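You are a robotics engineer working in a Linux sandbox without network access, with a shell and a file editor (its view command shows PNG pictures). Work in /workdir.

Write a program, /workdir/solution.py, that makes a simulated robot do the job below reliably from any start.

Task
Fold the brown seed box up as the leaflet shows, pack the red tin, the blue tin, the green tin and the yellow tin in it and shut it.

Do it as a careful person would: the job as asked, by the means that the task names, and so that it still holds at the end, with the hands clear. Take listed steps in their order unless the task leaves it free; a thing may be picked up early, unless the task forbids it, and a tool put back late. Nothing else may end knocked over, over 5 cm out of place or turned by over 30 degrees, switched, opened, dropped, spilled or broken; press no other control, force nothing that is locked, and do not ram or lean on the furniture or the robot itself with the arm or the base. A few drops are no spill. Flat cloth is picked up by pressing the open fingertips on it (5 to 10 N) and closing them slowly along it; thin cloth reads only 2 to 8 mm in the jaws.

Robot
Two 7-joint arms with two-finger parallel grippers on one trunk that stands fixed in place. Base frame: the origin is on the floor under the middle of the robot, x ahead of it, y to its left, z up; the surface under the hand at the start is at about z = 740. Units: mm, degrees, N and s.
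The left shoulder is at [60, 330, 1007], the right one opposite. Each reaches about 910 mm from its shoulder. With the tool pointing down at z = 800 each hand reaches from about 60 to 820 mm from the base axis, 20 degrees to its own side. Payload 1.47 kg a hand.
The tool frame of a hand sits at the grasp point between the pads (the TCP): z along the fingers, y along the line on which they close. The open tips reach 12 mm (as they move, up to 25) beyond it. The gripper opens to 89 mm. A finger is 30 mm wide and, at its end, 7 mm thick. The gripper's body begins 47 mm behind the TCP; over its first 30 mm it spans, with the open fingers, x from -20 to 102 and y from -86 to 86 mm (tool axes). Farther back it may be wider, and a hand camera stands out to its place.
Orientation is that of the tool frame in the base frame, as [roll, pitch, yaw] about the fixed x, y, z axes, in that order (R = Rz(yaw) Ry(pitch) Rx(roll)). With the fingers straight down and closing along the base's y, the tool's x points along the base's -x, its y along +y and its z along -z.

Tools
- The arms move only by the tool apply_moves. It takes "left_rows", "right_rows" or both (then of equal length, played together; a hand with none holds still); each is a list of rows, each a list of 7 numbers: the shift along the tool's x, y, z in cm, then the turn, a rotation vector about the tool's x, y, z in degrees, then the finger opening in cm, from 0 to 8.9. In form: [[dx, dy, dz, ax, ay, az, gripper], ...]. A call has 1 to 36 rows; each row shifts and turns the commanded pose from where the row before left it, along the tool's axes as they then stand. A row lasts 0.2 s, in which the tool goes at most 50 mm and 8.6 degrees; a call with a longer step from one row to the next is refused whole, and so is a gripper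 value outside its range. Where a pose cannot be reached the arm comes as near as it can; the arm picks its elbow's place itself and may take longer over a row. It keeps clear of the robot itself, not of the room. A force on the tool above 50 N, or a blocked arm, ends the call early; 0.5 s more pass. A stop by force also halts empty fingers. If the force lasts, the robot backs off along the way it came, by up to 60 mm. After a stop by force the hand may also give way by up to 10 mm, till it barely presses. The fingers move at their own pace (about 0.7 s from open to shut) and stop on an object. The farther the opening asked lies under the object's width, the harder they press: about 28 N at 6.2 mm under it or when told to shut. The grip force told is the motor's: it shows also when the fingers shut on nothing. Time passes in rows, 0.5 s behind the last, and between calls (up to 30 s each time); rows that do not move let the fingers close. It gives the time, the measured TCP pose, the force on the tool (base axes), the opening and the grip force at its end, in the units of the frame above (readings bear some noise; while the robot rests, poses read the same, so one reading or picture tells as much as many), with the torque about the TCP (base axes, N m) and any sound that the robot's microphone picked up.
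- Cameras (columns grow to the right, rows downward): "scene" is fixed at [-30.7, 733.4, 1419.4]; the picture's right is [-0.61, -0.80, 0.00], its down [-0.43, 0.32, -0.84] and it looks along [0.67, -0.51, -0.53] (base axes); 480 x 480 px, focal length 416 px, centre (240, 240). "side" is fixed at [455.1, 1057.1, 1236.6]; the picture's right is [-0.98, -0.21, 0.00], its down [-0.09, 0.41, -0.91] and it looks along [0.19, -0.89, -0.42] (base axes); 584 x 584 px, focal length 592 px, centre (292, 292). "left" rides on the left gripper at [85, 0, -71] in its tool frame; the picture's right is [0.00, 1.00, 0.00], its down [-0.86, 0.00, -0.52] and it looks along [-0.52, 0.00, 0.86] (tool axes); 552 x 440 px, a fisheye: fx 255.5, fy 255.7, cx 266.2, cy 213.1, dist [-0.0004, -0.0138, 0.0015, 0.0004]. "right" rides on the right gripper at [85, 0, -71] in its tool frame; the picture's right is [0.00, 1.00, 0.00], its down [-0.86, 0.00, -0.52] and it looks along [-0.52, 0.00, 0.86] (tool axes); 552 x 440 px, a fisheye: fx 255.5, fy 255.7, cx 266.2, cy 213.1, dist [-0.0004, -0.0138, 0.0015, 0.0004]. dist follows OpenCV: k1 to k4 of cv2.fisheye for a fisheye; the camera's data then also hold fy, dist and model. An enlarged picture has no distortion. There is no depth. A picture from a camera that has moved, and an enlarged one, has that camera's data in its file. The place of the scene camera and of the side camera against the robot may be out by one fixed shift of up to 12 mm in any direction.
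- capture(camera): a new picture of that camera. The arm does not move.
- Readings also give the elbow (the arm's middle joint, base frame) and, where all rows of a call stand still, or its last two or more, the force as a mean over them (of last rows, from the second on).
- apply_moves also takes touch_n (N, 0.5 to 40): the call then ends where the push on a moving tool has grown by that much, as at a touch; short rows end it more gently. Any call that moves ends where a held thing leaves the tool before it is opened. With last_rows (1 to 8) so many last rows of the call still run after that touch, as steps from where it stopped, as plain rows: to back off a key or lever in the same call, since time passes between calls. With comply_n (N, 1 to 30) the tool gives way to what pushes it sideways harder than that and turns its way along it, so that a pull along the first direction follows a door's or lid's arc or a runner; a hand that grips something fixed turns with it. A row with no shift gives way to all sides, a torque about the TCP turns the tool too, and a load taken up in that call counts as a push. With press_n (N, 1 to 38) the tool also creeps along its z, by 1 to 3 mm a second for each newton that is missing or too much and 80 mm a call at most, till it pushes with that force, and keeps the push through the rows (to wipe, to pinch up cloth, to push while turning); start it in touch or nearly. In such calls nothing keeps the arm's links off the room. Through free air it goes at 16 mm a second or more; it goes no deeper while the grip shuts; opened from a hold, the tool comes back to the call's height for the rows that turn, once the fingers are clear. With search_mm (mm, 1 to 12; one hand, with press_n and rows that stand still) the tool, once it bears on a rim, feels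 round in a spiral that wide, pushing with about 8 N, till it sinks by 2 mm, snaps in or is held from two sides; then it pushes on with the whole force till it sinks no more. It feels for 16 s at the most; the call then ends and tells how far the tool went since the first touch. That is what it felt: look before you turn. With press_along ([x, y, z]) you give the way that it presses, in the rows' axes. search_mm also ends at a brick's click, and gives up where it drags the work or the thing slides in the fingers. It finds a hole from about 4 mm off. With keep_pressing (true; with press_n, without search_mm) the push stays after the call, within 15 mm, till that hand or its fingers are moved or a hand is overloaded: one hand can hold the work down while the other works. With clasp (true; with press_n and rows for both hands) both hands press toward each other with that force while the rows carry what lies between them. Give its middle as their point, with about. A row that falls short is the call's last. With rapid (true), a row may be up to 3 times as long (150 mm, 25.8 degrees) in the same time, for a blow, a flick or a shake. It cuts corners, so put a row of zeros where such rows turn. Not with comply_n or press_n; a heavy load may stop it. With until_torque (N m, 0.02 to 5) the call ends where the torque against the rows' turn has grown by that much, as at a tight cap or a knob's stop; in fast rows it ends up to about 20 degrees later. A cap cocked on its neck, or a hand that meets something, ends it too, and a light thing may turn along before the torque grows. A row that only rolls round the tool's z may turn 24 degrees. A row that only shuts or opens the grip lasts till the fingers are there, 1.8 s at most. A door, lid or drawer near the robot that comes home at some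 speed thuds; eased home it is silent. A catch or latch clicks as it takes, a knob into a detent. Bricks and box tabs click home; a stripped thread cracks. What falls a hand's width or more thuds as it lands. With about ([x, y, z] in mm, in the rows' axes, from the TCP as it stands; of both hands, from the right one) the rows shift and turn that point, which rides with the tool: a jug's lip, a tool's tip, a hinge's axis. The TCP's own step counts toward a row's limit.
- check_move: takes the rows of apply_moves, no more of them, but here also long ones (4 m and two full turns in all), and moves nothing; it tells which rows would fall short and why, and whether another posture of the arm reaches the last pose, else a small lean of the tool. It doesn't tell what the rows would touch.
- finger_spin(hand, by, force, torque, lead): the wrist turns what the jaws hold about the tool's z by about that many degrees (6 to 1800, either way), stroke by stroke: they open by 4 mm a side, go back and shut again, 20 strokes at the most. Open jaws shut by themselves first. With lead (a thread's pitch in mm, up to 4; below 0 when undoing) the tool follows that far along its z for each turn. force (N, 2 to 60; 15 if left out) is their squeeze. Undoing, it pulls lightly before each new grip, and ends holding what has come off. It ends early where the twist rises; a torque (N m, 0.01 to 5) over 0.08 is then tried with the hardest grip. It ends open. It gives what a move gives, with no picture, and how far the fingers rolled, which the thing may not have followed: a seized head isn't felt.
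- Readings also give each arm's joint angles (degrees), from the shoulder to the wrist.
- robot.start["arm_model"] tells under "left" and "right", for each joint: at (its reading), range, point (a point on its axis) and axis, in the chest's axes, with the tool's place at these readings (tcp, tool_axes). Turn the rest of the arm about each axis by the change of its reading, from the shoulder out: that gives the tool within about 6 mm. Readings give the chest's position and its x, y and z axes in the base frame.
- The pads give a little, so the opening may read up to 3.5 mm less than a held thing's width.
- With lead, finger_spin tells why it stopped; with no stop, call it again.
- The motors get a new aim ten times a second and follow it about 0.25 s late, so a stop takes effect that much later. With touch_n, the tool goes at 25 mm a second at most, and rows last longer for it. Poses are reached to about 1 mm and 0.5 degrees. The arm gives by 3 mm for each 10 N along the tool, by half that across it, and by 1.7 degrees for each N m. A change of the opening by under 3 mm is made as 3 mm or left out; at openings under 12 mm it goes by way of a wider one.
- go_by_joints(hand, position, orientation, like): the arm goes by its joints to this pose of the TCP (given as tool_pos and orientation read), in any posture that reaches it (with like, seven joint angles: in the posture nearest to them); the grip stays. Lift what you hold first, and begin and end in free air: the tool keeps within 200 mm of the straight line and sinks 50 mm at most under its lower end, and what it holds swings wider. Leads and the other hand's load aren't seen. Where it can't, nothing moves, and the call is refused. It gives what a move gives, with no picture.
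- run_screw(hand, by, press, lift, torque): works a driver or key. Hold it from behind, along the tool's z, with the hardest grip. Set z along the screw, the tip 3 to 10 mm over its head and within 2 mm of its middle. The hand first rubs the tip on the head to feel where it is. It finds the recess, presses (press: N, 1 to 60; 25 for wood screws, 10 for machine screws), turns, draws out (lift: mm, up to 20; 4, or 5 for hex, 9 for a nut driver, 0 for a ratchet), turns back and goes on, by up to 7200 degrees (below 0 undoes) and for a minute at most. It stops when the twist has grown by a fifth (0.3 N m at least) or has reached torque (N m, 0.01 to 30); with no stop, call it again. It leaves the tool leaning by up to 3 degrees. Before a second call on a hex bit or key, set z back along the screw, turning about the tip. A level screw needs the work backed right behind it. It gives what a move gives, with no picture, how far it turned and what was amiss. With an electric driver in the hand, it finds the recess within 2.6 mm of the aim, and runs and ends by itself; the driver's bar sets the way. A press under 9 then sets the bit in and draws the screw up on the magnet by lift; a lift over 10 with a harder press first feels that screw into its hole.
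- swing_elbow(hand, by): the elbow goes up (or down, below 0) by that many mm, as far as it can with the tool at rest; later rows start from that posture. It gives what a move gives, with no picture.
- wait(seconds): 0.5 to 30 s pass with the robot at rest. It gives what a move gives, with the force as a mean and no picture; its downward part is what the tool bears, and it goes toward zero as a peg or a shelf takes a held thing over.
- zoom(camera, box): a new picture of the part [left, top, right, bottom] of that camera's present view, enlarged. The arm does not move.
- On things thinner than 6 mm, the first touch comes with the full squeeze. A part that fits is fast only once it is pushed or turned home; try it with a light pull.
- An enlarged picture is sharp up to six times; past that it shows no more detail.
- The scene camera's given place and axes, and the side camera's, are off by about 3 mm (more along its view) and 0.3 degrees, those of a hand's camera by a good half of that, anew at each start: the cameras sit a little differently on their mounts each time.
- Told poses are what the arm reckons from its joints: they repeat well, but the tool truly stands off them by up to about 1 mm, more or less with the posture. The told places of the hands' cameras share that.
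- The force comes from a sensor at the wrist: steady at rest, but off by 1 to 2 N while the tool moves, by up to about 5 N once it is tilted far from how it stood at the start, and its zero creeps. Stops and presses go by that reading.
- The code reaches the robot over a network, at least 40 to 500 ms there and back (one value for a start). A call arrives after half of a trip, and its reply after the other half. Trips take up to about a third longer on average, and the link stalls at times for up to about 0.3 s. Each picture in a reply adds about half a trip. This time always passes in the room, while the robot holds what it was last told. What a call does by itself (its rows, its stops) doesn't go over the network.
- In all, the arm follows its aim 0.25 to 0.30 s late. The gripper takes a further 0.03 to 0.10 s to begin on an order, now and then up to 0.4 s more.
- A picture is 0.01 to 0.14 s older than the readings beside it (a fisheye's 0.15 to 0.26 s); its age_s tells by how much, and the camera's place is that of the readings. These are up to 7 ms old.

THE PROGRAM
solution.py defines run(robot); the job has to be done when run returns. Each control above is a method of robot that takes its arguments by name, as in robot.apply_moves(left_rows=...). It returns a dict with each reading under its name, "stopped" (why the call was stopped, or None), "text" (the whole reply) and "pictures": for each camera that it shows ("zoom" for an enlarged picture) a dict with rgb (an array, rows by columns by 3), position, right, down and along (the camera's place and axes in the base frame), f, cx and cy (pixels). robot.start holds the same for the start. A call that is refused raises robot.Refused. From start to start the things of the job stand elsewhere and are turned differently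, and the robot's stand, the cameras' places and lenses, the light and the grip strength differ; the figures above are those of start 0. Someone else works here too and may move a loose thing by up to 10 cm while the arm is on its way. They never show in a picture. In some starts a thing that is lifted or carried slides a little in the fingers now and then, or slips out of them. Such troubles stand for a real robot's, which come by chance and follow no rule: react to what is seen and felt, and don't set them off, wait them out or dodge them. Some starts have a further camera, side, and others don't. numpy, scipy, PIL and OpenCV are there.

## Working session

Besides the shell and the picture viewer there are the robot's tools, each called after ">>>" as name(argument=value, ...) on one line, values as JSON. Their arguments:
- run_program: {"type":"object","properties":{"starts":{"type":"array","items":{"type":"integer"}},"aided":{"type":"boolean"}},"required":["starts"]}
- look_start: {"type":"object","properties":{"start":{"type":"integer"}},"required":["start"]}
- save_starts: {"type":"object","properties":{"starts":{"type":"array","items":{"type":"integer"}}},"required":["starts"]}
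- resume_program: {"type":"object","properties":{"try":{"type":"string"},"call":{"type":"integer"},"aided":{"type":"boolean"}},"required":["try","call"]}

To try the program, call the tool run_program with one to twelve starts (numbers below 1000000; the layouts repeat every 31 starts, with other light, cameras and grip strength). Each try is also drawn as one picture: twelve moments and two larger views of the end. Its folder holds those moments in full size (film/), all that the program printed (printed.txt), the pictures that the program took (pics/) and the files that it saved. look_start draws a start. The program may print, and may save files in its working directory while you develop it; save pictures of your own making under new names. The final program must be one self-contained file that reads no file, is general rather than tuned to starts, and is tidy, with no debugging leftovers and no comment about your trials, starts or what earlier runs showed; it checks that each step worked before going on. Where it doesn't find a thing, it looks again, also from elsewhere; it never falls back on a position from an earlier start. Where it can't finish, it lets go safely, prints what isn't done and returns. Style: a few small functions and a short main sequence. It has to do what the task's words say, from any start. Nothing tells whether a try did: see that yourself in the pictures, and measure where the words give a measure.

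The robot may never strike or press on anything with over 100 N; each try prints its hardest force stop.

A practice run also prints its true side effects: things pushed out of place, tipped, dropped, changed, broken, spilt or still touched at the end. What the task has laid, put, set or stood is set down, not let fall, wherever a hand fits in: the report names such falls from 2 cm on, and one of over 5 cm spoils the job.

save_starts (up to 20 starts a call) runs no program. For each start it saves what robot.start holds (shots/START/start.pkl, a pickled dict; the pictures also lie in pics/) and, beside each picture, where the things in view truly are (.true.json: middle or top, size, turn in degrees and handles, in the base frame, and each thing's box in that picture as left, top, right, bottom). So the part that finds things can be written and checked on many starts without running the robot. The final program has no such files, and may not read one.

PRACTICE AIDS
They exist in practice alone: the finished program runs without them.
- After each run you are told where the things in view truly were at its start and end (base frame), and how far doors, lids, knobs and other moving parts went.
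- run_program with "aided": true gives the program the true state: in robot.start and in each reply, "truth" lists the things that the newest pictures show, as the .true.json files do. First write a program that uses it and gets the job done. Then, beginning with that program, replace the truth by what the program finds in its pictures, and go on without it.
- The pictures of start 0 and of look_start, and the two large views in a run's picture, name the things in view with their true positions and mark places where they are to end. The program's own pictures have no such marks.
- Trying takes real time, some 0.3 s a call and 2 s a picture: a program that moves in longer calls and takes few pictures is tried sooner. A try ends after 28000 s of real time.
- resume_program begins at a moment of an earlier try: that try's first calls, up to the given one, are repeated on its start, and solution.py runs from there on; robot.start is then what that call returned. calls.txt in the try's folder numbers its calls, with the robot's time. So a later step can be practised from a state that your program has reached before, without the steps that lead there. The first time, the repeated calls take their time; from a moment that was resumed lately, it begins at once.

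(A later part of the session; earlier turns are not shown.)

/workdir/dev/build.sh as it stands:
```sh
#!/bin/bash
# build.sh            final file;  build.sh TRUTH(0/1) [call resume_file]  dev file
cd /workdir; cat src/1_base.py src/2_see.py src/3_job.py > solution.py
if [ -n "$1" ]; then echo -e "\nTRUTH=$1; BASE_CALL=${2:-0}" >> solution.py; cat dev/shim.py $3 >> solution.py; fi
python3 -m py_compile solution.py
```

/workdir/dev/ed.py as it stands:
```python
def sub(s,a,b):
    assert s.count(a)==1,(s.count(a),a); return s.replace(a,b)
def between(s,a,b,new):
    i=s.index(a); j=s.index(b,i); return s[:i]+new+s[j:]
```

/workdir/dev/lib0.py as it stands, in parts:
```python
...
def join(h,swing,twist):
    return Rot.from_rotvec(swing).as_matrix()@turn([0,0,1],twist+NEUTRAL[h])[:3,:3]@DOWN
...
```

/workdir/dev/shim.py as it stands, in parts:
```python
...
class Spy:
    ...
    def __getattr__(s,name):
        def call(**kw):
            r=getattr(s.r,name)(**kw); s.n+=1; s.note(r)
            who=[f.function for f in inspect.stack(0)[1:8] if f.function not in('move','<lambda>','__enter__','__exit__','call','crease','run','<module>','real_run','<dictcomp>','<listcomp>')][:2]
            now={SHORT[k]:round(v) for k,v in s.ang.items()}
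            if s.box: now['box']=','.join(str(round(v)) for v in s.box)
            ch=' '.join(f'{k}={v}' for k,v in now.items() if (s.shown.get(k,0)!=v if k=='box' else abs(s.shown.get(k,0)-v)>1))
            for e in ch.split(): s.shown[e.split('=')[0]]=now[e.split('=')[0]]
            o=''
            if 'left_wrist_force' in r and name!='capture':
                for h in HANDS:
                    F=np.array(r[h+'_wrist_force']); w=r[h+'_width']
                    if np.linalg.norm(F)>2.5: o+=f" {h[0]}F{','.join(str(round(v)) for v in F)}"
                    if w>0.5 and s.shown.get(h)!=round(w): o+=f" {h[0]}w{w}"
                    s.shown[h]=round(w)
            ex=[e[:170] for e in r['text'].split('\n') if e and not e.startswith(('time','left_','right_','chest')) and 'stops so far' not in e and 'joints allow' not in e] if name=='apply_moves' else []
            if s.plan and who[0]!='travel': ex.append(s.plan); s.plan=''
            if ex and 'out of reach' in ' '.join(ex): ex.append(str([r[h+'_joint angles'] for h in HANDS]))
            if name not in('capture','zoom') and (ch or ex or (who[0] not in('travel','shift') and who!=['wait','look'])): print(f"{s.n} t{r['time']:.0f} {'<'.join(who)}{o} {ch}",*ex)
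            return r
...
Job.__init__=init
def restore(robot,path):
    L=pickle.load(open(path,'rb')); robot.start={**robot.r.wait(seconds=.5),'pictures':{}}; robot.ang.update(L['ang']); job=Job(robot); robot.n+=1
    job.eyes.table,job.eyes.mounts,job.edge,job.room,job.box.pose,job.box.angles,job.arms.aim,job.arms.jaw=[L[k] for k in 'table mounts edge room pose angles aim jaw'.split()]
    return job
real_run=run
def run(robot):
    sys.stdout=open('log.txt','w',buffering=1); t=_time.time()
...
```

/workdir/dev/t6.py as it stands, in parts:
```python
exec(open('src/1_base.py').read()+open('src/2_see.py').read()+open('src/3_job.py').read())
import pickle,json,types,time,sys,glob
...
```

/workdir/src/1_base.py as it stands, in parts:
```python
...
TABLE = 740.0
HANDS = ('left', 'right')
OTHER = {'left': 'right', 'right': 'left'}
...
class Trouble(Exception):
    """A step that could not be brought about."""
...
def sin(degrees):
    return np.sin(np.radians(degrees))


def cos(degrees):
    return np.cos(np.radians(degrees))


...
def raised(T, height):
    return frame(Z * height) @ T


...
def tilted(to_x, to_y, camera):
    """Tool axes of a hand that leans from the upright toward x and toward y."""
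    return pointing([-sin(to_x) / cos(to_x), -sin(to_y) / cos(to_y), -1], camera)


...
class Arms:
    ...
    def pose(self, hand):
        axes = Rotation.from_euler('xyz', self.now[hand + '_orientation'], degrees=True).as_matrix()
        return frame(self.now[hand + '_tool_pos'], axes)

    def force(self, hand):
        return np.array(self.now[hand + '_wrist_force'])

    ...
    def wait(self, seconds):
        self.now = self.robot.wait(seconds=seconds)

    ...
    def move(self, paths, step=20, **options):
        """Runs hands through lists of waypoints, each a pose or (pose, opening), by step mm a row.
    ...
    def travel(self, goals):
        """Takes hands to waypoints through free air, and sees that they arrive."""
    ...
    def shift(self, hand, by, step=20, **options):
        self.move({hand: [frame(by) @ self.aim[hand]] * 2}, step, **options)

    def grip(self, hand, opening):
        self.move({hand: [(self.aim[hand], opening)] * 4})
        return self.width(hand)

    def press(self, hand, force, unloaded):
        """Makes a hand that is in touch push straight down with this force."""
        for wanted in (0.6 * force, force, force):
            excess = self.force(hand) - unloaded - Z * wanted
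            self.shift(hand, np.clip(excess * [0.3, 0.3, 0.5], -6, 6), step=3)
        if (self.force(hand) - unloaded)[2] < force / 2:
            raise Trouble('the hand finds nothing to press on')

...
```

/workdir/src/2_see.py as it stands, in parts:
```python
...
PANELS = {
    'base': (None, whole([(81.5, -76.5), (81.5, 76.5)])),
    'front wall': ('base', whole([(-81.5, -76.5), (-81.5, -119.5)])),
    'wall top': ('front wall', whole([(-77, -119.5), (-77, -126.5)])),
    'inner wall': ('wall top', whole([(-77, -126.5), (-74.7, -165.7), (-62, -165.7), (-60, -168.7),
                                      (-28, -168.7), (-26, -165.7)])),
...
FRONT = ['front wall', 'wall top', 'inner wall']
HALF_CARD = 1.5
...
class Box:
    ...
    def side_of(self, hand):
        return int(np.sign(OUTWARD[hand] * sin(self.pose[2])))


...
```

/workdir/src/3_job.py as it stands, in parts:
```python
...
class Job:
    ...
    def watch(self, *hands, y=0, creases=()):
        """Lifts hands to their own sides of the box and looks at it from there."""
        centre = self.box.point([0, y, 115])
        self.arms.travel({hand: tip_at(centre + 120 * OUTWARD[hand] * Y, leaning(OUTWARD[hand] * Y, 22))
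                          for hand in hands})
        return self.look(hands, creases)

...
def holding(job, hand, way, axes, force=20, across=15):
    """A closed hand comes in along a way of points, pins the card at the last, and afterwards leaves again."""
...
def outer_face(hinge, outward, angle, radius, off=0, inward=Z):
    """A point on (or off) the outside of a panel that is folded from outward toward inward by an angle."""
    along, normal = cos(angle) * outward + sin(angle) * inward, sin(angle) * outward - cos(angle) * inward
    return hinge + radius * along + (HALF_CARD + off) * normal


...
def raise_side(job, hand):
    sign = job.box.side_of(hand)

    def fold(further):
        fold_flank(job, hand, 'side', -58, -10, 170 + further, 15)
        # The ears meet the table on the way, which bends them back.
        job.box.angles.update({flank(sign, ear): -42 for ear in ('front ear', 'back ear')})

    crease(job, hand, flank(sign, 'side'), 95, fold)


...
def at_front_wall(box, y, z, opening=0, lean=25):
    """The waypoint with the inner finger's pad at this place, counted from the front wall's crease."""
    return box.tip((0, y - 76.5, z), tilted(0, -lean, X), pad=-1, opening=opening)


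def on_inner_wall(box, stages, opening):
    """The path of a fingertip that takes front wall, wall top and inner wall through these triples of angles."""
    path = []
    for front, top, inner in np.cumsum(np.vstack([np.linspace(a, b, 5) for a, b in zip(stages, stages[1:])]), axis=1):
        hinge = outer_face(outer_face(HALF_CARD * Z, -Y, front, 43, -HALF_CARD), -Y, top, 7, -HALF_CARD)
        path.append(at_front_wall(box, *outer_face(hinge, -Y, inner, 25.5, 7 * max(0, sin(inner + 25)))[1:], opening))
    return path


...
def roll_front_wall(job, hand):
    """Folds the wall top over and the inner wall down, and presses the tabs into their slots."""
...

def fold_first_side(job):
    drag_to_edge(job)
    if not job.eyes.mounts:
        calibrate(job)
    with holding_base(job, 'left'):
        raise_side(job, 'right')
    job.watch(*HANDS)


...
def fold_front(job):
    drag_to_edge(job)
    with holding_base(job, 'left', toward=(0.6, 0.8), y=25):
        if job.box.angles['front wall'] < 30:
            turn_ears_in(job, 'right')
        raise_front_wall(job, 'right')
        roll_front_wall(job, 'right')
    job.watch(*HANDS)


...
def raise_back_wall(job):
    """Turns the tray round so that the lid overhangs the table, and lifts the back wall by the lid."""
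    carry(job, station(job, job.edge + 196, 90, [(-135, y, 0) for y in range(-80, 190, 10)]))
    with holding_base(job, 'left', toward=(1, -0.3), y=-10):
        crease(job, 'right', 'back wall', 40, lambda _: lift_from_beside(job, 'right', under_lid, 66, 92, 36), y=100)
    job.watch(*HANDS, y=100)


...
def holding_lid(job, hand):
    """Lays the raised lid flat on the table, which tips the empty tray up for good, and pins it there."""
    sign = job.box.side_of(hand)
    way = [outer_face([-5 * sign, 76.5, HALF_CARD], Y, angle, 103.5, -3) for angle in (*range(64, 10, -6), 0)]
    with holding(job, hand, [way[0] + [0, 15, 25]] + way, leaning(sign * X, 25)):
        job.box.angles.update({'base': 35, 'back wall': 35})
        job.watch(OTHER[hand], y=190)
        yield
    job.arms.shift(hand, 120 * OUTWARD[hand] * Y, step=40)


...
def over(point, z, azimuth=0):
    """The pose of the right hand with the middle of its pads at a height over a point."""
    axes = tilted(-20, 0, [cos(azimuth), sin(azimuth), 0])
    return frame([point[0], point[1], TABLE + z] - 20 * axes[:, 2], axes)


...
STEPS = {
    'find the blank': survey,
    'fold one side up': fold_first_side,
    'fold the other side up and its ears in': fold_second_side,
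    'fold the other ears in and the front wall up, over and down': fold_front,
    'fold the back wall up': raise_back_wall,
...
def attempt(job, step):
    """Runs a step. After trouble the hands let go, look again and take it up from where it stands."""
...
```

>>> run_program(starts=[3,29], aided=true)

```text
start 3: the program ran to its end; ended at 655 s after 365 calls; force stops 0; side effects: none; picture: runs/050_start3/film.png
truly, at the start (base frame, mm): brown seed box middle [503.0, 223.0, 741.0], turned 4.0 degrees; tin middle [447.0, -123.0, 758.0], turned -89.0 degrees; brown seed box inside top [503.0, 225.0, 743.0], turned 4.0 degrees; tin middle [466.0, -205.0, 758.0], turned -80.0 degrees; tin middle [529.0, -104.0, 758.0], turned -71.0 degrees; tin middle [548.0, -186.0, 758.0], turned -62.0 degrees; brown seed box left side middle [400.0, 216.0, 741.0], turned to 0.0 degrees (shut 90.0, open 0.0); brown seed box left front ear middle [407.0, 116.0, 741.0], turned to -0.0 degrees (shut 90.0, open 0.0); brown seed box front wall middle [510.0, 125.0, 741.0], turned to -0.0 degrees (shut 90.0, open 0.0); brown seed box left back ear middle [393.0, 313.0, 741.0], turned to 0.0 degrees (shut 90.0, open 0.0); brown seed box wall top middle [512.0, 101.0, 741.0], turned to -0.0 degrees (shut 90.0, open 0.0); brown seed box inner wall middle [514.0, 76.0, 741.0], turned to 0.0 degrees (shut 90.0, open 0.0); brown seed box back wall middle [495.0, 321.0, 741.0], turned to -0.0 degrees (shut 90.0, open 0.0); tin board middle [498.0, -154.0, 745.0], turned -77.0 degrees; brown seed box right side middle [606.0, 231.0, 741.0], turned to 0.0 degrees (shut 90.0, open 0.0); brown seed box right front ear middle [613.0, 131.0, 741.0], turned to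 -0.0 degrees (shut 90.0, open 0.0)
truly, at the end (base frame, mm): brown seed box middle [377.0, 173.0, 741.0], turned -91.0 degrees; tin middle [447.0, -123.0, 758.0], turned -89.0 degrees; brown seed box inside top [379.0, 173.0, 743.0], turned -91.0 degrees; tin middle [466.0, -205.0, 758.0], turned -80.0 degrees; tin middle [529.0, -104.0, 758.0], turned -71.0 degrees; tin middle [548.0, -186.0, 758.0], turned -62.0 degrees; brown seed box right lid wing middle [570.0, 77.0, 742.0], turned to 0.1 degrees (shut 90.0, open 0.0); brown seed box left lid wing middle [573.0, 263.0, 742.0], turned to 0.1 degrees (shut 90.0, open 0.0); brown seed box left back ear middle [448.0, 229.0, 762.0], turned to 97.0 degrees (shut 90.0, open 0.0); brown seed box right back ear middle [448.0, 116.0, 762.0], turned to 93.3 degrees (shut 90.0, open 0.0); brown seed box left side middle [378.0, 254.0, 763.0], turned to 92.1 degrees (shut 90.0, open 0.0); tin board middle [498.0, -154.0, 745.0], turned -77.0 degrees; brown seed box right side middle [376.0, 92.0, 763.0], turned to 92.1 degrees (shut 90.0, open 0.0); brown seed box back wall middle [475.0, 172.0, 742.0], turned to -0.0 degrees (shut 90.0, open 0.0); brown seed box lid middle [568.0, 170.0, 741.0], turned to -0.0 degrees (shut 90.0, open 0.0); brown seed box lid flap middle [657.0, 169.0, 742.0], turned to 0.3 degrees (shut 90.0, open 0.0)
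truly, parts that move: brown seed box left side turns from 90 (shut) to 0 (open) degrees: 0 at the start, 0 to 159.9 on the way, 92.1 at the end; brown seed box left front ear turns from 90 (shut) to 0 (open) degrees: -0 at the start, -76.3 to 156.5 on the way, 89.1 at the end; brown seed box front wall turns from 90 (shut) to 0 (open) degrees: -0 at the start, -1 to 90.6 on the way, 51.9 at the end; brown seed box left back ear turns from 90 (shut) to 0 (open) degrees: 0 at the start, -76.3 to 167.3 on the way, 97 at the end; brown seed box wall top turns from 90 (shut) to 0 (open) degrees: -0 at the start, -0 to 98.1 on the way, 27.1 at the end; brown seed box inner wall turns from 90 (shut) to 0 (open) degrees: 0 at the start, 0 to 113.4 on the way, 65.5 at the end; brown seed box back wall turns from 90 (shut) to 0 (open) degrees: -0 at the start, -0 to 4.6 on the way, -0 at the end; brown seed box right side turns from 90 (shut) to 0 (open) degrees: 0 at the start, 0 to 159.2 on the way, 92.1 at the end

start 29: the program ran to its end; ended at 584 s after 339 calls; force stops 0; side effects: none; picture: runs/050_start29/film.png
truly, at the start (base frame, mm): brown seed box middle [637.0, 185.0, 741.0], turned 22.0 degrees; tin middle [620.0, -110.0, 758.0], turned -151.0 degrees; brown seed box inside top [636.0, 187.0, 743.0], turned 22.0 degrees; tin middle [557.0, -165.0, 758.0], turned -142.0 degrees; tin middle [676.0, -173.0, 758.0], turned -133.0 degrees; tin middle [613.0, -228.0, 758.0], turned -124.0 degrees; brown seed box left back ear middle [505.0, 237.0, 741.0], turned to 0.0 degrees (shut 90.0, open 0.0); tin board middle [617.0, -169.0, 745.0], turned -139.0 degrees; brown seed box left side middle [541.0, 147.0, 741.0], turned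 to 0.0 degrees (shut 90.0, open 0.0); brown seed box left lid wing middle [477.0, 330.0, 741.0], turned to 0.0 degrees (shut 90.0, open 0.0); brown seed box back wall middle [600.0, 276.0, 741.0], turned to -0.0 degrees (shut 90.0, open 0.0); brown seed box left front ear middle [579.0, 54.0, 741.0], turned to -0.0 degrees (shut 90.0, open 0.0); brown seed box lid middle [565.0, 363.0, 741.0], turned to 0.0 degrees (shut 90.0, open 0.0); brown seed box front wall middle [674.0, 94.0, 741.0], turned to -0.0 degrees (shut 90.0, open 0.0); brown seed box lid flap middle [531.0, 445.0, 741.0], turned to 0.0 degrees (shut 90.0, open 0.0); brown seed box wall top middle [683.0, 71.0, 741.0], turned to -0.0 degrees (shut 90.0, open 0.0)
truly, at the end (base frame, mm): brown seed box middle [575.0, 177.0, 741.0], turned 79.0 degrees; tin middle [620.0, -110.0, 758.0], turned -151.0 degrees; brown seed box inside top [573.0, 177.0, 743.0], turned 79.0 degrees; tin middle [557.0, -165.0, 758.0], turned -142.0 degrees; tin middle [676.0, -173.0, 758.0], turned -133.0 degrees; tin middle [613.0, -228.0, 758.0], turned -124.0 degrees; brown seed box right lid wing middle [418.0, 303.0, 801.0], turned to 1.4 degrees (shut 90.0, open 0.0); brown seed box right back ear middle [515.0, 247.0, 763.0], turned to 92.9 degrees (shut 90.0, open 0.0); brown seed box left side middle [559.0, 97.0, 763.0], turned to 91.8 degrees (shut 90.0, open 0.0); brown seed box right side middle [591.0, 257.0, 763.0], turned to 89.6 degrees (shut 90.0, open 0.0); brown seed box left back ear middle [493.0, 135.0, 762.0], turned to 94.2 degrees (shut 90.0, open 0.0); brown seed box lid middle [402.0, 211.0, 799.0], turned to -0.6 degrees (shut 90.0, open 0.0); brown seed box left lid wing middle [382.0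, 120.0, 801.0], turned to 1.3 degrees (shut 90.0, open 0.0); brown seed box left front ear middle [636.0, 109.0, 762.0], turned to 88.4 degrees (shut 90.0, open 0.0); brown seed box back wall middle [481.0, 195.0, 752.0], turned to 30.4 degrees (shut 90.0, open 0.0); brown seed box lid flap middle [327.0, 226.0, 843.0], turned to 0.0 degrees (shut 90.0, open 0.0)
truly, parts that move: brown seed box left back ear turns from 90 (shut) to 0 (open) degrees: 0 at the start, -73.4 to 164.2 on the way, 94.2 at the end; brown seed box left side turns from 90 (shut) to 0 (open) degrees: 0 at the start, 0 to 159 on the way, 91.8 at the end; brown seed box left lid wing turns from 90 (shut) to 0 (open) degrees: 0 at the start, -1.2 to 2.4 on the way, 1.3 at the end; brown seed box back wall turns from 90 (shut) to 0 (open) degrees: -0 at the start, -0 to 84.4 on the way, 30.4 at the end; brown seed box left front ear turns from 90 (shut) to 0 (open) degrees: -0 at the start, -73.4 to 151.4 on the way, 88.4 at the end; brown seed box lid turns from 90 (shut) to 0 (open) degrees: 0 at the start, -0.6 to 0.7 on the way, -0.6 at the end; brown seed box front wall turns from 90 (shut) to 0 (open) degrees: -0 at the start, -1 to 90.7 on the way, 52.1 at the end; brown seed box lid flap turns from 90 (shut) to 0 (open) degrees: 0 at the start, 0 to 0 on the way, 0 at the end
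```

```bash
cd /workdir; for s in 3 29; do f=runs/050_start$s/log.txt; grep -c "drag<" $f; n=$(grep -n crease_wall_top $f | head -1 | cut -d: -f1); tail -n +$n $f | cut -c1-170 | sed 's/<roll_front_wall//; s/<squeeze_inner_wall//' | head -42; echo; done
```

```text
18
149 t301 travel<crease_wall_top lF1,2,14 box=376,171,741,-92,0
151 t305 crease_wall_top lF1,2,14 FW=81 WT=3 IW=2
152 t310 crease_wall_top lF1,2,14 rF-3,-1,7 FW=90 WT=71 IW=30
153 t313 wait<crease_wall_top lF2,2,14 rF-2,0,6 WT=73
154 t318 crease_wall_top lF1,2,14 FW=51 WT=39 IW=14
   see158 0.95 err 0.9,1.0,-0.5 WT~50 
159 t324 travel lF1,1,14 rw47.9  right hand out of reach, approached as far as the arm can: row 6 (row 6: the arm would meet the other arm; short by 4.
162 t327 squeeze_inner_wall lF1,1,14 
163 t334 squeeze_inner_wall lF1,1,14 rF-2,-1,6 rw48.6 FW=90 WT=72 IW=41
164 t338 squeeze_inner_wall lF1,1,14 rF1,-2,11 rw20.5 WT=98 IW=58
165 t339 grip lF1,1,14 rF0,-2,10 FW=88 IW=60
167 t341 grip lF1,1,14 rF0,0,8 WT=96 IW=62
169 t344 grip lF0,1,15 rF2,2,3 
170 t345 shift lF0,1,15 rF3,2,1 rw19.4 IW=64
171 t346 grip lF0,1,15 rF2,1,1 WT=94 box=376,170,741,-92,0
172 t347 shift lF0,0,15 rF3,3,-1 box=375,170,741,-92,0
173 t348 grip lF0,1,16 rF3,2,-2 IW=66
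174 t350 shift lF-1,0,16 rF4,2,-5 box=375,170,742,-92,0
175 t351 grip lF-1,0,16 rF2,2,-4 WT=92 IW=68
176 t352 shift lF-2,0,17 rF3,3,-6 rw17.9 WT=89 IW=72 box=375,169,742,-92,1
177 t354 grip lF-2,0,17 rF3,2,-6 IW=74
178 t354 shift lF-2,0,18 rF2,1,-6 WT=86 IW=77 box=375,169,743,-92,1
179 t356 grip lF-2,0,18 rF2,1,-6 rw17.1 
180 t357 shift lF-3,0,21 rF0,-2,-7 rw14.4 WT=76 IW=93 BW=2 box=375,169,744,-92,2
Trouble: the inner wall does not go down
181 t359 shift<let_go rw10.3 FW=90 WT=70 IW=108 BW=0 box=376,171,742,-92,0 stopped in row 4 (right hand): the force on the tool changed by as much as was asked; the comma
182 t360 grip<let_go rw22.4 box=376,171,741,-92,0
183 t362 let_go<attempt  right hand out of reach, approached as far as the arm can: row 7 (row 7: the arm would meet the other arm; short by 7.0 mm and 0.0 degrees) [[29.
184 t365 let_go<attempt FW=52 WT=55 IW=61
187 t371 rearrange<attempt 
188 t372 rearrange<attempt 
   see192 0.98 err -1.4,0.3,-0.1 FW~50 WT~84 IW~3 
194 t381 holding<holding_base lF-4,1,10 
   see200 0.97 err 1.0,1.3,-0.2 
201 t390 travel lF-2,0,18 rw47.9 box=377,171,741,-92,0
204 t393 squeeze_inner_wall lF-2,1,19 
205 t399 squeeze_inner_wall lF-2,0,19 FW=59
206 t402 squeeze_inner_wall lF-2,1,18 rF2,-1,3 rw39.5 LFE=96 FW=75 WT=11 IW=113 RFE=96
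207 t404 grip lF-2,0,18 rF2,0,5 
208 t405 shift lF-2,0,19 rF4,3,0 WT=13
209 t406 grip lF-2,0,19 rF4,3,0 
210 t407 shift lF-3,0,19 rF4,3,0 box=377,171,742,-92,0

12
146 t297 travel<crease_wall_top lF1,1,17 box=426,171,741,-91,0
148 t301 crease_wall_top lF1,1,17 FW=84 WT=3 IW=3
149 t306 crease_wall_top lF1,1,16 rF-2,0,4 LFE=93 FW=91 WT=91 IW=10 RFE=93
150 t309 wait<crease_wall_top lF1,1,16 rF-2,0,3 
151 t313 crease_wall_top lF1,1,16 LFE=88 FW=52 WT=50 IW=2 RFE=88
   see154 0.97 err 1.2,2.4,-0.4 WT~50 
156 t320 squeeze_inner_wall lF1,1,17 
157 t326 squeeze_inner_wall lF1,1,16 rF0,0,3 LFE=90 FW=91 WT=98 IW=9 RFE=90
158 t330 squeeze_inner_wall lF1,1,16 rF0,-3,9 rw21.2 FW=89 IW=59
159 t331 grip lF1,1,16 rF-1,-2,9 
160 t332 shift lF0,1,17 rF1,0,4 IW=61
161 t334 grip lF1,1,16 rF1,0,4 
162 t335 shift lF0,0,17 rF2,2,1 WT=96
163 t336 grip lF0,0,17 rF2,2,1 rw20.4 IW=63
165 t339 grip lF0,0,17 rF2,2,-1 
166 t340 shift lF0,0,17 rF3,3,-5 WT=94 box=426,170,741,-91,0
167 t341 grip lF0,0,17 rF2,2,-4 IW=65
168 t342 shift lF-1,0,18 rF2,2,-6 rw19.2 WT=90 IW=72 box=426,170,742,-91,0
169 t344 grip lF-1,-1,18 rF2,2,-6 WT=88 IW=75
170 t345 shift lF-1,0,20 rF-1,0,-7 rw14.0 WT=73 IW=98 box=426,170,743,-91,1
171 t347 grip lF-1,0,20 rF-3,-1,-8 rw12.8 BW=2 WT=71 IW=103 box=426,170,744,-91,2
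172 t348 shift lF-1,0,20 rF-3,0,-9 rw9.6 IW=110
173 t350 grip lF0,0,20 rF-3,0,-9 box=427,170,744,-91,2
174 t352 grip lF1,0,16 rw34.4 BW=0 IW=108 box=426,170,741,-91,0
177 t356 holding lF1,0,16 rF-4,-5,12 
180 t360 shift<press lF1,0,16 rF-1,0,15 box=426,171,741,-91,0
181 t361 wait lF1,0,16 rF-1,0,15 
182 t362 holding lF1,0,16 
184 t365 holding lF1,0,16 rF-4,-5,13 
188 t370 wait lF1,0,16 rF-2,-1,17 
189 t372 holding lF1,0,16 
191 t374 holding lF1,0,16 rF-4,-4,11 
195 t379 wait lF2,0,16 rF-2,-2,18 
196 t381 holding lF1,0,16 
   see199 0.97 err -0.2,2.0,-0.6 FW~93 
200 t386 holding<holding_base IW=106 box=425,171,741,-91,0
   see204 0.98 err -2.1,1.2,-0.5 
207 t400 carry<raise_back_wall 
208 t402 grip<carry lw2.8 RS=90 box=424,171,742,-91,0
209 t409 carry<raise_back_wall box=579,169,742,90,0
210 t411 grip<carry lw30.0 
   see215 0.25 0.44 0.11 0.99 0.99 err 0.6,1.2,-0.2 
```

```bash
cd /workdir
sed -n '/^210 t/,$p' runs/050_start29/log.txt | cut -c1-150 | head -40
cat > dev/r1.py <<'E'

def resume(robot):
    job=restore(robot,'/workdir/runs/050_start29/look_199.pkl'); arms,box=job.arms,job.box
    def ang(): 
        robot.capture(camera='right'); print('  A',[robot.ang[p] for p in FRONT],arms.force('right'),arms.pose('right')[2,3]-24.2-TABLE,arms.clicks)
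    ang()
    with holding(job, 'right', [(0, -73, 62), (0, -73, 46)], tilted(0, 0, X), force=19, across=0):
        for k in range(7):
            ang()
            if arms.clicks or arms.force('right')[2]>40: break
            arms.shift('right',-2*Z)
    ang()
E
dev/build.sh 1 199 dev/r1.py
```

```text
210 t411 grip<carry lw30.0 
   see215 0.25 0.44 0.11 0.99 0.99 err 0.6,1.2,-0.2 
217 t422 holding<holding_base lF-4,0,9 box=580,169,741,90,0
   see223 0.96 err 2.0,2.7,0.0 
225 t437 lift_from_beside<raise_back_wall lF4,3,16 BW=10 box=579,177,741,81,0
226 t439 wait<lift_from_beside lF4,3,16 
227 t444 lift_from_beside<raise_back_wall lF4,4,16 IW=104 box=579,176,741,81,0
   see230 0.92 err -0.3,2.7,1.5 BW~5 
232 t454 lift_from_beside<raise_back_wall lF-1,4,18 LW=2 BW=84 LFE=88 FW=52 WT=55 IW=63 RFE=88 box=576,178,741,78,0
233 t456 wait<lift_from_beside lF-1,4,18 
234 t460 lift_from_beside<raise_back_wall lF1,3,17 BW=32 box=578,178,741,78,0
   see237 0.54 0.00 0.35 0.58 0.60 BW~40 LOST
   see239 0.58 0.19 0.04 0.60 0.66 BW~40 LOST
240 t468 travel<look lF1,3,18 box=578,177,741,78,0
   see242 0.77 0.27 0.28 0.78 0.34 err -1.0,3.5,-0.4 BW~32 
243 t472 holding<holding_base box=575,176,741,78,0
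   see247 0.63 0.23 0.62 0.63 0.63 LOST
   see250 0.67 0.15 0.57 0.67 0.68 LOST
   see254 0.74 0.25 0.25 0.74 0.45 err 0.6,1.7,0.3 
256 t488 holding<holding_lid rF-1,-1,5 box=563,178,782,78,32
   see262 0.58 0.11 0.00 0.06 0.04 LOST
   see264 0.62 0.30 0.30 0.07 0.14 LOST
   see267 0.66 0.37 0.22 0.64 0.30 LOST
Trouble: the box is nowhere to be seen
269 t502 let_go<attempt rF-3,-4,18 
270 t505 let_go<attempt BW=30 box=575,177,741,79,0
272 t511 rearrange<attempt 
273 t513 rearrange<attempt 
   see277 0.33 0.19 0.06 0.11 0.15 BW~35 LOST
   see280 0.29 0.24 0.59 0.18 0.26 BW~35 LOST
   see284 0.60 0.58 0.14 0.18 0.36 BW~35 LOST
Trouble: the box is nowhere to be seen
286 t526 let_go<attempt 
287 t526 let_go<attempt 
289 t530 rearrange<attempt 
290 t531 rearrange<attempt 
   see294 0.35 0.14 0.05 0.11 0.15 BW~35 LOST
   see297 0.29 0.24 0.25 0.26 0.24 BW~35 LOST
   see301 0.59 0.58 0.19 0.19 0.36 BW~35 LOST
Trouble: the box is nowhere to be seen
```

>>> resume_program(try="050_start29", call=199, aided=true)

```text
start 29: the program ran to its end; ended at 402 s after 23 calls; force stops 0; side effects: swap box is still touched; picture: runs/051_start29/film.png
truly, at the start (base frame, mm): brown seed box middle [637.0, 185.0, 741.0], turned 22.0 degrees; tin middle [620.0, -110.0, 758.0], turned -151.0 degrees; brown seed box inside top [636.0, 187.0, 743.0], turned 22.0 degrees; tin middle [557.0, -165.0, 758.0], turned -142.0 degrees; tin middle [676.0, -173.0, 758.0], turned -133.0 degrees; tin middle [613.0, -228.0, 758.0], turned -124.0 degrees; brown seed box left back ear middle [505.0, 237.0, 741.0], turned to 0.0 degrees (shut 90.0, open 0.0); tin board middle [617.0, -169.0, 745.0], turned -139.0 degrees; brown seed box left side middle [541.0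, 147.0, 741.0], turned to 0.0 degrees (shut 90.0, open 0.0); brown seed box left lid wing middle [477.0, 330.0, 741.0], turned to 0.0 degrees (shut 90.0, open 0.0); brown seed box back wall middle [600.0, 276.0, 741.0], turned to -0.0 degrees (shut 90.0, open 0.0); brown seed box left front ear middle [579.0, 54.0, 741.0], turned to -0.0 degrees (shut 90.0, open 0.0); brown seed box lid middle [565.0, 363.0, 741.0], turned to 0.0 degrees (shut 90.0, open 0.0); brown seed box front wall middle [674.0, 94.0, 741.0], turned to -0.0 degrees (shut 90.0, open 0.0); brown seed box lid flap middle [531.0, 445.0, 741.0], turned to 0.0 degrees (shut 90.0, open 0.0); brown seed box wall top middle [683.0, 71.0, 741.0], turned to -0.0 degrees (shut 90.0, open 0.0)
truly, at the end (base frame, mm): brown seed box middle [427.0, 172.0, 741.0], turned -92.0 degrees; tin middle [620.0, -110.0, 758.0], turned -151.0 degrees; brown seed box inside top [429.0, 172.0, 743.0], turned -92.0 degrees; tin middle [557.0, -165.0, 758.0], turned -142.0 degrees; tin middle [676.0, -173.0, 758.0], turned -133.0 degrees; tin middle [613.0, -228.0, 758.0], turned -124.0 degrees; brown seed box wall top middle [353.0, 174.0, 786.0], turned to 70.3 degrees (shut 90.0, open 0.0); brown seed box inner wall middle [358.0, 174.0, 766.0], turned to 105.9 degrees (shut 90.0, open 0.0); brown seed box front wall middle [350.0, 174.0, 763.0], turned to 89.5 degrees (shut 90.0, open 0.0); brown seed box left back ear middle [500.0, 226.0, 762.0], turned to 94.6 degrees (shut 90.0, open 0.0); brown seed box left side middle [429.0, 252.0, 763.0], turned to 91.8 degrees (shut 90.0, open 0.0); brown seed box right front ear middle [352.0, 120.0, 762.0], turned to 89.6 degrees (shut 90.0, open 0.0); brown seed box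 left front ear middle [355.0, 228.0, 762.0], turned to 89.6 degrees (shut 90.0, open 0.0); brown seed box back wall middle [525.0, 169.0, 741.0], turned to 0.0 degrees (shut 90.0, open 0.0); brown seed box right back ear middle [497.0, 113.0, 762.0], turned to 93.3 degrees (shut 90.0, open 0.0); brown seed box right side middle [424.0, 91.0, 763.0], turned to 91.8 degrees (shut 90.0, open 0.0)
truly, parts that move: brown seed box left back ear turns from 90 (shut) to 0 (open) degrees: 0 at the start, -73.4 to 164.2 on the way, 94.6 at the end; brown seed box left side turns from 90 (shut) to 0 (open) degrees: 0 at the start, 0 to 159 on the way, 91.8 at the end; brown seed box left lid wing turns from 90 (shut) to 0 (open) degrees: 0 at the start, 0 to 0.1 on the way, 0.1 at the end; brown seed box back wall turns from 90 (shut) to 0 (open) degrees: -0 at the start, -0.6 to 1.9 on the way, 0 at the end; brown seed box left front ear turns from 90 (shut) to 0 (open) degrees: -0 at the start, -73.4 to 151.4 on the way, 89.6 at the end; brown seed box lid turns from 90 (shut) to 0 (open) degrees: 0 at the start, 0 to 0 on the way, -0 at the end; brown seed box front wall turns from 90 (shut) to 0 (open) degrees: -0 at the start, -1 to 90.7 on the way, 89.5 at the end; brown seed box lid flap turns from 90 (shut) to 0 (open) degrees: 0 at the start, 0 to 0 on the way, 0 at the end
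```

```bash
cd /workdir && grep -E "  A|rror|heard" runs/051*/log.txt
```

```text
  A [89.6, 70.1, 106.6] [-0.5  0.1 -0.8] 112.69999999999993 0
  A [89.5, 70.3, 106.1] [-1.4 -1.6 15.8] 48.0 0
  A [89.5, 70.4, 106.1] [-2.6 -3.2 19.7] 48.0 0
  A [89.6, 70.4, 106.0] [-3.4 -4.5 22.2] 47.89999999999998 0
  A [89.6, 70.4, 106.0] [-4.9 -4.9 25.5] 47.799999999999955 0
  A [89.6, 70.4, 106.0] [-6.  -6.4 29.3] 47.59999999999991 0
  A [89.7, 70.3, 106.0] [-5.9 -6.4 31.8] 47.59999999999991 0
  A [90.3, 69.5, 106.7] [-6.5 -8.  35.4] 47.5 0
  A [89.5, 70.3, 105.9] [-0.4  0.3  0.1] 60.89999999999998 0
```

```bash
cd /workdir
cat > /tmp/p.py <<'E'
exec(open('dev/ed.py').read())
s=open('src/3_job.py').read()
s=between(s,"def on_inner_wall(","def fold_first_side(",'''def inner_wall_spot(front, top, inner):
    """Where the pad lies on the inner wall at these angles. Edging toward the crease keeps the wall top from sagging."""
    hinge = outer_face(outer_face(HALF_CARD * Z, -Y, front, 43, -HALF_CARD), -Y, front + top, 7, -HALF_CARD)
    slope = front + top + inner
    return outer_face(hinge, -Y, slope, 31 - (top + inner) / 18, 7 * max(0, sin(slope + 25)))[1:]


def rolling(box, stages, opening):
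    """The path of a fingertip that takes front wall, wall top and inner wall through these triples of angles."""
    return [at_front_wall(box, *inner_wall_spot(*angles), opening)
            for a, b in zip(stages, stages[1:]) for angles in np.linspace(a, b, 5)]


def crease_wall_top(job, hand):
    """Pushes the front wall upright and its top over. The fingers stay shut, as one alone would give way."""
    arms, box = job.arms, job.box
    arms.travel({hand: at_front_wall(box, -85, 110, lean=0)})
    arms.travel({hand: at_front_wall(box, -88, 42, lean=0)})
    arms.move({hand: [at_front_wall(box, -89 * cos(a) - 9, 89 * sin(a) - 7.5, lean=np.interp(a, [35, 80], [0, 20]))
                      for a in range(30, 86, 5)]})
    arms.move({hand: rolling(box, [(90, 5, 0), (90, 72, 5), (90, 72, 30)], 0)}, step=4)
    back = rolling(box, [(90, 72, 20), (80, 55, 10), (40, 35, 10)], 0)
    arms.move({hand: back + [raised(back[-1][0], 30)]}, step=10)
    box.angles['wall top'] = 42
    job.watch(hand, creases=['inner wall'])


def pinch_front_wall(arms, hand, unloaded):
    """Closes the fingers astride the wall, easing it up while the tabs scrape on the base; then bears down on it."""
    for _ in range(10):
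        if arms.grip(hand, 3) < 11.5:
            arms.press(hand, 10, unloaded)
            arms.grip(hand, 35)
            arms.shift(hand, 45 * Z)
            return
        arms.shift(hand, 2 * Z)
    raise Trouble('the inner wall does not go down')


def roll_inner_wall(job, hand):
    """One finger rolls the inner wall over and down, while the other comes to back the front wall."""
    arms, box = job.arms, job.box

    def astride(inner):
        (y, z), lean = inner_wall_spot(90, 72, inner), np.interp(inner, [45, 108], [25, 0])
        return at_front_wall(box, y, z, (y + HALF_CARD) / cos(lean), lean)

    front, top, inner = (box.angles[panel] for panel in FRONT)
    path = rolling(box, [(front - 14, top, inner), (88, 66, inner), (90, 72, max(inner, 45))], 48)
    arms.travel({hand: (raised(path[0][0], 35), 48)})
    arms.move({hand: path[:1]})
    unloaded = arms.force(hand)
    arms.move({hand: path}, step=5)
    box.angles['inner wall'] = 58
    arms.move({hand: [astride(a) for a in range(45, 109, 9) if a > inner for _ in range(2)]}, step=5)
    pinch_front_wall(arms, hand, unloaded)
    box.angles.update({panel: 90 for panel in PANELS if box.angles[panel]}, **dict(zip(FRONT, (90, 82, 97))))


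def lock_front_wall(job, hand):
    """Folds the wall top over and the inner wall down, and presses on them till both tabs have clicked home."""
    arms, box = job.arms, job.box
    job.in_work = ['front wall', 'inner wall']
    if box.angles['wall top'] < 25:
        crease_wall_top(job, hand)
    if box.angles['front wall'] < 80:
        roll_inner_wall(job, hand)
    for force in (19, 25, 31, 37):
        with holding(job, hand, [(0, -73, 62), (0, -73, 46)], tilted(0, 0, X), force, across=0):
            arms.wait(1)
        if arms.clicks >= 2:
            return
        arms.travel({hand: at_front_wall(box, 23, 62, 35, 0)})
        arms.move({hand: [at_front_wall(box, 21, 20, 35, 0)]}, step=10)
        pinch_front_wall(arms, hand, arms.force(hand))
    raise Trouble('the tabs do not click into their slots')


''')
s=sub(s,"        roll_front_wall(job, 'right')","        lock_front_wall(job, 'right')")
open('src/3_job.py','w').write(s)
s=open('dev/shim.py').read()
s=sub(s,"real_run=run\n",'''def goon(job,first,last=None):
    for name in list(STEPS)[first:last]:
        if not attempt(job,STEPS[name]): return print('FAILED',name)
real_run=run
''')
s=sub(s,"def restore(robot,path):\n","def restore(robot,path):\n    path='/workdir/runs/'+path\n")
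s=sub(s,"""{'<'.join(who)}{o}""","""{'<'.join(who[:2 if who[0] in('travel','shift','grip','wait') else 1])}{o}""")
open('dev/shim.py','w').write(s)
E
python3 /tmp/p.py; grep -B3 -m1 crease_wall_top runs/050_start29/log.txt;  grep -B3 -m1 crease_wall_top runs/050_start3/log.txt
cat > dev/r1.py <<'E'

def resume(robot):
    job=restore(robot,f'050_start29/look_{BASE_CALL}.pkl'); arms,box=job.arms,job.box
    lock_front_wall(job,'right'); arms.shift('left',70*Z); job.watch(*HANDS); goon(job,4)
E
```

```text
141 t288 wait<lift_from_beside lF1,2,16 rF-5,-2,-2 
142 t292 lift_from_beside<raise_front_wall lF1,2,16 LFE=88 FW=48
   see145 0.97 err 0.7,1.5,-0.4 FW~48 
146 t297 travel<crease_wall_top lF1,1,17 box=426,171,741,-91,0
143 t290 wait<lift_from_beside lF2,3,14 rF-6,-3,0 box=377,172,741,-92,0
144 t294 lift_from_beside<raise_front_wall lF2,2,14 FW=48 box=377,171,741,-92,0
   see147 0.97 err 0.2,1.8,-0.5 FW~49 
149 t301 travel<crease_wall_top lF1,2,14 box=376,171,741,-92,0
```

```bash
cd /workdir && sed -n '/^137 t/,$p' runs/046_start13/log.txt | cut -c1-130 | sed 's/<fold_lid//' | head -40; grep -A8 "^def fold_lid" runs/046_start13/solution.py
```

```text
137 t308 holding<roll_front_wall lF0,2,17 
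140 t313 holding<fold_tray box=478,210,741,-90,0
145 t325 carry 
146 t327 grip<carry lw2.8 box=478,211,742,-90,0
147 t334 carry box=635,201,742,90,0
148 t335 grip<carry lw30.0 
154 t345 holding lF-3,0,6 box=635,201,741,90,0
160 t356 lift_from_beside lF-2,2,18 BW=90 LW=2 RBE=90 box=635,203,741,87,0
161 t359 wait<lift_from_beside lF-2,2,18 
162 t363 lift_from_beside lF-2,2,18 BW=40 LW=-1 RBE=88
165 t368 holding box=634,202,741,87,0
172 t379 holding rF0,-1,4 BW=35 box=619,203,785,87,35
179 t393 fold_flank<fold_wing lF0,4,2 rF-2,-3,17 RW=111 box=620,201,785,87,35
180 t394 wait<fold_flank lF0,4,2 rF-2,-3,17 
181 t396 fold_flank<fold_wing rF-2,-3,17 RW=58
184 t401 holding 
189 t410 holding lF-4,-1,8 
196 t423 fold_flank<fold_wing lF-2,1,18 rF-1,-5,1 LW=116
197 t424 wait<fold_flank lF-2,1,18 rF-1,-5,2 
198 t426 fold_flank<fold_wing lF-2,1,18 LW=61
202 t434 lift_from_beside<fold_flap lF1,2,16 rF-9,-6,-2 FL=55 box=622,202,785,87,35
203 t437 wait<lift_from_beside lF1,2,16 rF-8,-6,-2 
204 t441 lift_from_beside<fold_flap lF1,2,16 FL=29
207 t448 fold_flap lF1,2,17 rF-2,0,3 FL=147
208 t458 wait<fold_flap lF1,2,17 rF-1,1,3 
209 t461 fold_flap lF1,2,16 FL=88
212 t467 holding 
216 t472 travel<carry lw30.0 BW=37 box=636,201,741,87,0
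217 t474 carry 
218 t476 grip<carry lw2.8 box=637,203,742,87,0
219 t481 carry box=536,172,742,90,0
220 t482 grip<carry lw30.0 box=536,172,741,90,0
   tin red True [-2.  2.]
   tin red True [-1.  1.]
230 t496 pack<<module> 
231 t497 grip<pack rw46.8 
232 t501 pack<<module> 
233 t503 pack<<module> 
234 t505 pack<<module> rw54.3 
   tin blue True [-1.  2.]
def fold_lid(job):
    """Leaflet steps 7 and 8: back wall up, then the lid's wings and flap in."""
    def under(angle, off):
        return outer_face([0, 83.5, -11], Y, angle, 160, 1.5 * off)

    carry(job, station(job, job.edge + 196, 90, [(-135, y, 0) for y in range(-80, 190, 10)]))
    with holding_base(job, 'left', toward=(1, -0.3), y=-10):
        crease(job, 'right', 'back wall', 30, lambda further: lift_from_beside(job, 'right', under, 66, 92, 36), y=100)
    job.watch(*HANDS, y=100)
```

```bash
cd /workdir && cat > /tmp/p.py <<'E'
exec(open('dev/ed.py').read())
s=open('src/3_job.py').read()
s=sub(s,"Y, angle, 160, 1.5 * off)","Y, angle, 150, 1.5 * off)")
s=sub(s,"under_lid, 66, 92, 36)","under_lid, 98, 92, 36)")
s=sub(s,"""        job.box.angles.update({'base': 35, 'back wall': 35})
        job.watch(OTHER""","""        if not angles['base']:
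            angles['base'] = angles['back wall'] = angles['back wall'] - 4
        job.watch(OTHER""")
s=sub(s,"""    sign = job.box.side_of(hand)
    way = [outer""","""    sign, angles = job.box.side_of(hand), job.box.angles
    way = [outer""")
open('src/3_job.py','w').write(s)
E
python3 /tmp/p.py; dev/build.sh 1 145 dev/r1.py
```

```text
(no output)
```

>>> resume_program(try="050_start29", call=145, aided=true)

```text
start 29: the program ran to its end; ended at 356 s after 34 calls; force stops 0; side effects: swap box is still touched; swap box front is still touched; swap box inner is still touched; picture: runs/052_start29/film.png
truly, at the start (base frame, mm): brown seed box middle [637.0, 185.0, 741.0], turned 22.0 degrees; tin middle [620.0, -110.0, 758.0], turned -151.0 degrees; brown seed box inside top [636.0, 187.0, 743.0], turned 22.0 degrees; tin middle [557.0, -165.0, 758.0], turned -142.0 degrees; tin middle [676.0, -173.0, 758.0], turned -133.0 degrees; tin middle [613.0, -228.0, 758.0], turned -124.0 degrees; brown seed box left back ear middle [505.0, 237.0, 741.0], turned to 0.0 degrees (shut 90.0, open 0.0); tin board middle [617.0, -169.0, 745.0], turned -139.0 degrees; brown seed box left side middle [541.0, 147.0, 741.0], turned to 0.0 degrees (shut 90.0, open 0.0); brown seed box left lid wing middle [477.0, 330.0, 741.0], turned to 0.0 degrees (shut 90.0, open 0.0); brown seed box back wall middle [600.0, 276.0, 741.0], turned to -0.0 degrees (shut 90.0, open 0.0); brown seed box left front ear middle [579.0, 54.0, 741.0], turned to -0.0 degrees (shut 90.0, open 0.0); brown seed box lid middle [565.0, 363.0, 741.0], turned to 0.0 degrees (shut 90.0, open 0.0); brown seed box front wall middle [674.0, 94.0, 741.0], turned to -0.0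 degrees (shut 90.0, open 0.0); brown seed box lid flap middle [531.0, 445.0, 741.0], turned to 0.0 degrees (shut 90.0, open 0.0); brown seed box wall top middle [683.0, 71.0, 741.0], turned to -0.0 degrees (shut 90.0, open 0.0)
truly, at the end (base frame, mm): brown seed box middle [424.0, 169.0, 746.0], turned -91.0 degrees; tin middle [620.0, -110.0, 758.0], turned -151.0 degrees; brown seed box inside top [426.0, 169.0, 748.0], turned -91.0 degrees; tin middle [557.0, -165.0, 758.0], turned -142.0 degrees; tin middle [676.0, -173.0, 758.0], turned -133.0 degrees; tin middle [613.0, -228.0, 758.0], turned -124.0 degrees; brown seed box wall top middle [353.0, 170.0, 794.0], turned to 93.1 degrees (shut 90.0, open 0.0); brown seed box inner wall middle [363.0, 170.0, 773.0], turned to 66.2 degrees (shut 90.0, open 0.0); brown seed box front wall middle [349.0, 170.0, 773.0], turned to 88.5 degrees (shut 90.0, open 0.0); brown seed box left front ear middle [353.0, 224.0, 772.0], turned to 89.5 degrees (shut 90.0, open 0.0); brown seed box right front ear middle [352.0, 116.0, 772.0], turned to 89.5 degrees (shut 90.0, open 0.0); brown seed box left back ear middle [498.0, 224.0, 762.0], turned to 94.7 degrees (shut 90.0, open 0.0); brown seed box left side middle [427.0, 250.0, 768.0], turned to 91.8 degrees (shut 90.0, open 0.0); brown seed box back wall middle [522.0, 168.0, 741.0], turned to 3.7 degrees (shut 90.0, open 0.0); brown seed box right back ear middle [497.0, 111.0, 762.0], turned to 93.3 degrees (shut 90.0, open 0.0); brown seed box right side middle [425.0, 88.0, 768.0], turned to 91.8 degrees (shut 90.0, open 0.0)
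truly, parts that move: brown seed box left back ear turns from 90 (shut) to 0 (open) degrees: 0 at the start, -73.4 to 164.2 on the way, 94.7 at the end; brown seed box left side turns from 90 (shut) to 0 (open) degrees: 0 at the start, 0 to 159 on the way, 91.8 at the end; brown seed box left lid wing turns from 90 (shut) to 0 (open) degrees: 0 at the start, 0 to 0.1 on the way, 0.1 at the end; brown seed box back wall turns from 90 (shut) to 0 (open) degrees: -0 at the start, -0 to 3.7 on the way, 3.7 at the end; brown seed box left front ear turns from 90 (shut) to 0 (open) degrees: -0 at the start, -73.4 to 151.4 on the way, 89.5 at the end; brown seed box lid turns from 90 (shut) to 0 (open) degrees: 0 at the start, 0 to 0 on the way, -0 at the end; brown seed box front wall turns from 90 (shut) to 0 (open) degrees: -0 at the start, -1 to 90.6 on the way, 88.5 at the end; brown seed box lid flap turns from 90 (shut) to 0 (open) degrees: 0 at the start, 0 to 0 on the way, 0 at the end
```

```bash
cd /workdir && cut -c1-150 runs/052*/log.txt | head -170
```

```text
147 t298 travel<crease_wall_top lF1,1,16 LBE=95 LS=92 RBE=93 RS=92 LFE=88 FW=48 RFE=88 box=426,171,741,-91,0
149 t302 crease_wall_top lF1,1,16 FW=84 WT=3 IW=3
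150 t307 crease_wall_top lF1,1,17 rF-1,0,3 LFE=90 FW=91 RFE=90 WT=89 IW=10
151 t311 crease_wall_top lF1,1,16 LFE=88 FW=40 RFE=88 WT=44 IW=1
   see154 0.96 err 0.8,2.0,-0.3 IW~0 
157 t320 roll_inner_wall lF1,1,17 
158 t327 roll_inner_wall lF1,1,16 rF0,0,4 LFE=90 FW=88 RFE=90 WT=97 IW=9
159 t331 roll_inner_wall lF1,0,17 rF3,0,2 rw16.8 IW=59
160 t332 grip<pinch_front_wall lF0,0,16 rF3,0,2 
162 t335 grip<pinch_front_wall lF0,0,17 rF5,1,0 
164 t338 grip<pinch_front_wall lF0,0,17 rF4,1,-3 IW=61
165 t338 shift<pinch_front_wall lF-1,0,18 rF5,2,-6 rw16.4 box=425,170,742,-91,0
166 t340 grip<pinch_front_wall lF-1,0,18 rF5,2,-6 
167 t341 shift<pinch_front_wall lF-2,0,19 rF5,2,-8 box=425,170,742,-91,1
168 t342 grip<pinch_front_wall lF-2,0,19 rF5,2,-8 
169 t344 shift<pinch_front_wall lF-3,-1,21 rF6,2,-9 box=425,170,743,-91,1
170 t345 grip<pinch_front_wall lF-3,0,21 rF6,2,-9 IW=63
171 t346 shift<pinch_front_wall lF-3,0,22 rF6,3,-10 BW=2 WT=95 box=425,170,744,-91,2
172 t347 grip<pinch_front_wall lF-4,-1,22 rF6,2,-10 
173 t348 shift<pinch_front_wall lF-5,0,24 rF6,2,-11 box=425,169,745,-91,2
174 t350 grip<pinch_front_wall lF-5,-1,23 rF6,2,-10 box=424,169,745,-91,2
175 t351 shift<pinch_front_wall lF-5,-1,25 rF7,3,-12 IW=65 box=424,169,745,-91,3
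176 t352 grip<pinch_front_wall lF-5,-1,25 rF7,3,-12 
177 t353 shift<pinch_front_wall lF-6,-1,26 rF8,3,-12 box=424,169,746,-91,3
178 t355 grip<pinch_front_wall lF-6,-1,26 rF8,3,-12 WT=93
179 t356 shift<pinch_front_wall lF-6,-1,27 rF8,3,-12 BW=4 box=424,169,746,-91,4
1362, in run
    try: (resume if BASE_CALL else real_run)(Spy(robot))
         ~~~~~~~~~~~~~~~~~~~~~~~~~~~~~~~~~~~^^^^^^^^^^^^
  File "solution.py", line 1369, in resume
    lock_front_wall(job,'right'); arms.shift('left',70*Z); job.watch(*HANDS); goon(job,4)
    ~~~~~~~~~~~~~~~^^^^^^^^^^^^^
  File "solution.py", line 938, in lock_front_wall
    roll_inner_wall(job, hand)
    ~~~~~~~~~~~~~~~^^^^^^^^^^^
  File "solution.py", line 927, in roll_inner_wall
    pinch_front_wall(arms, hand, unloaded)
    ~~~~~~~~~~~~~~~~^^^^^^^^^^^^^^^^^^^^^^
  File "solution.py", line 908, in pinch_front_wall
    raise Trouble('the inner wall does not go down')
<run_path>.Trouble: the inner wall does not go down

real 108
```

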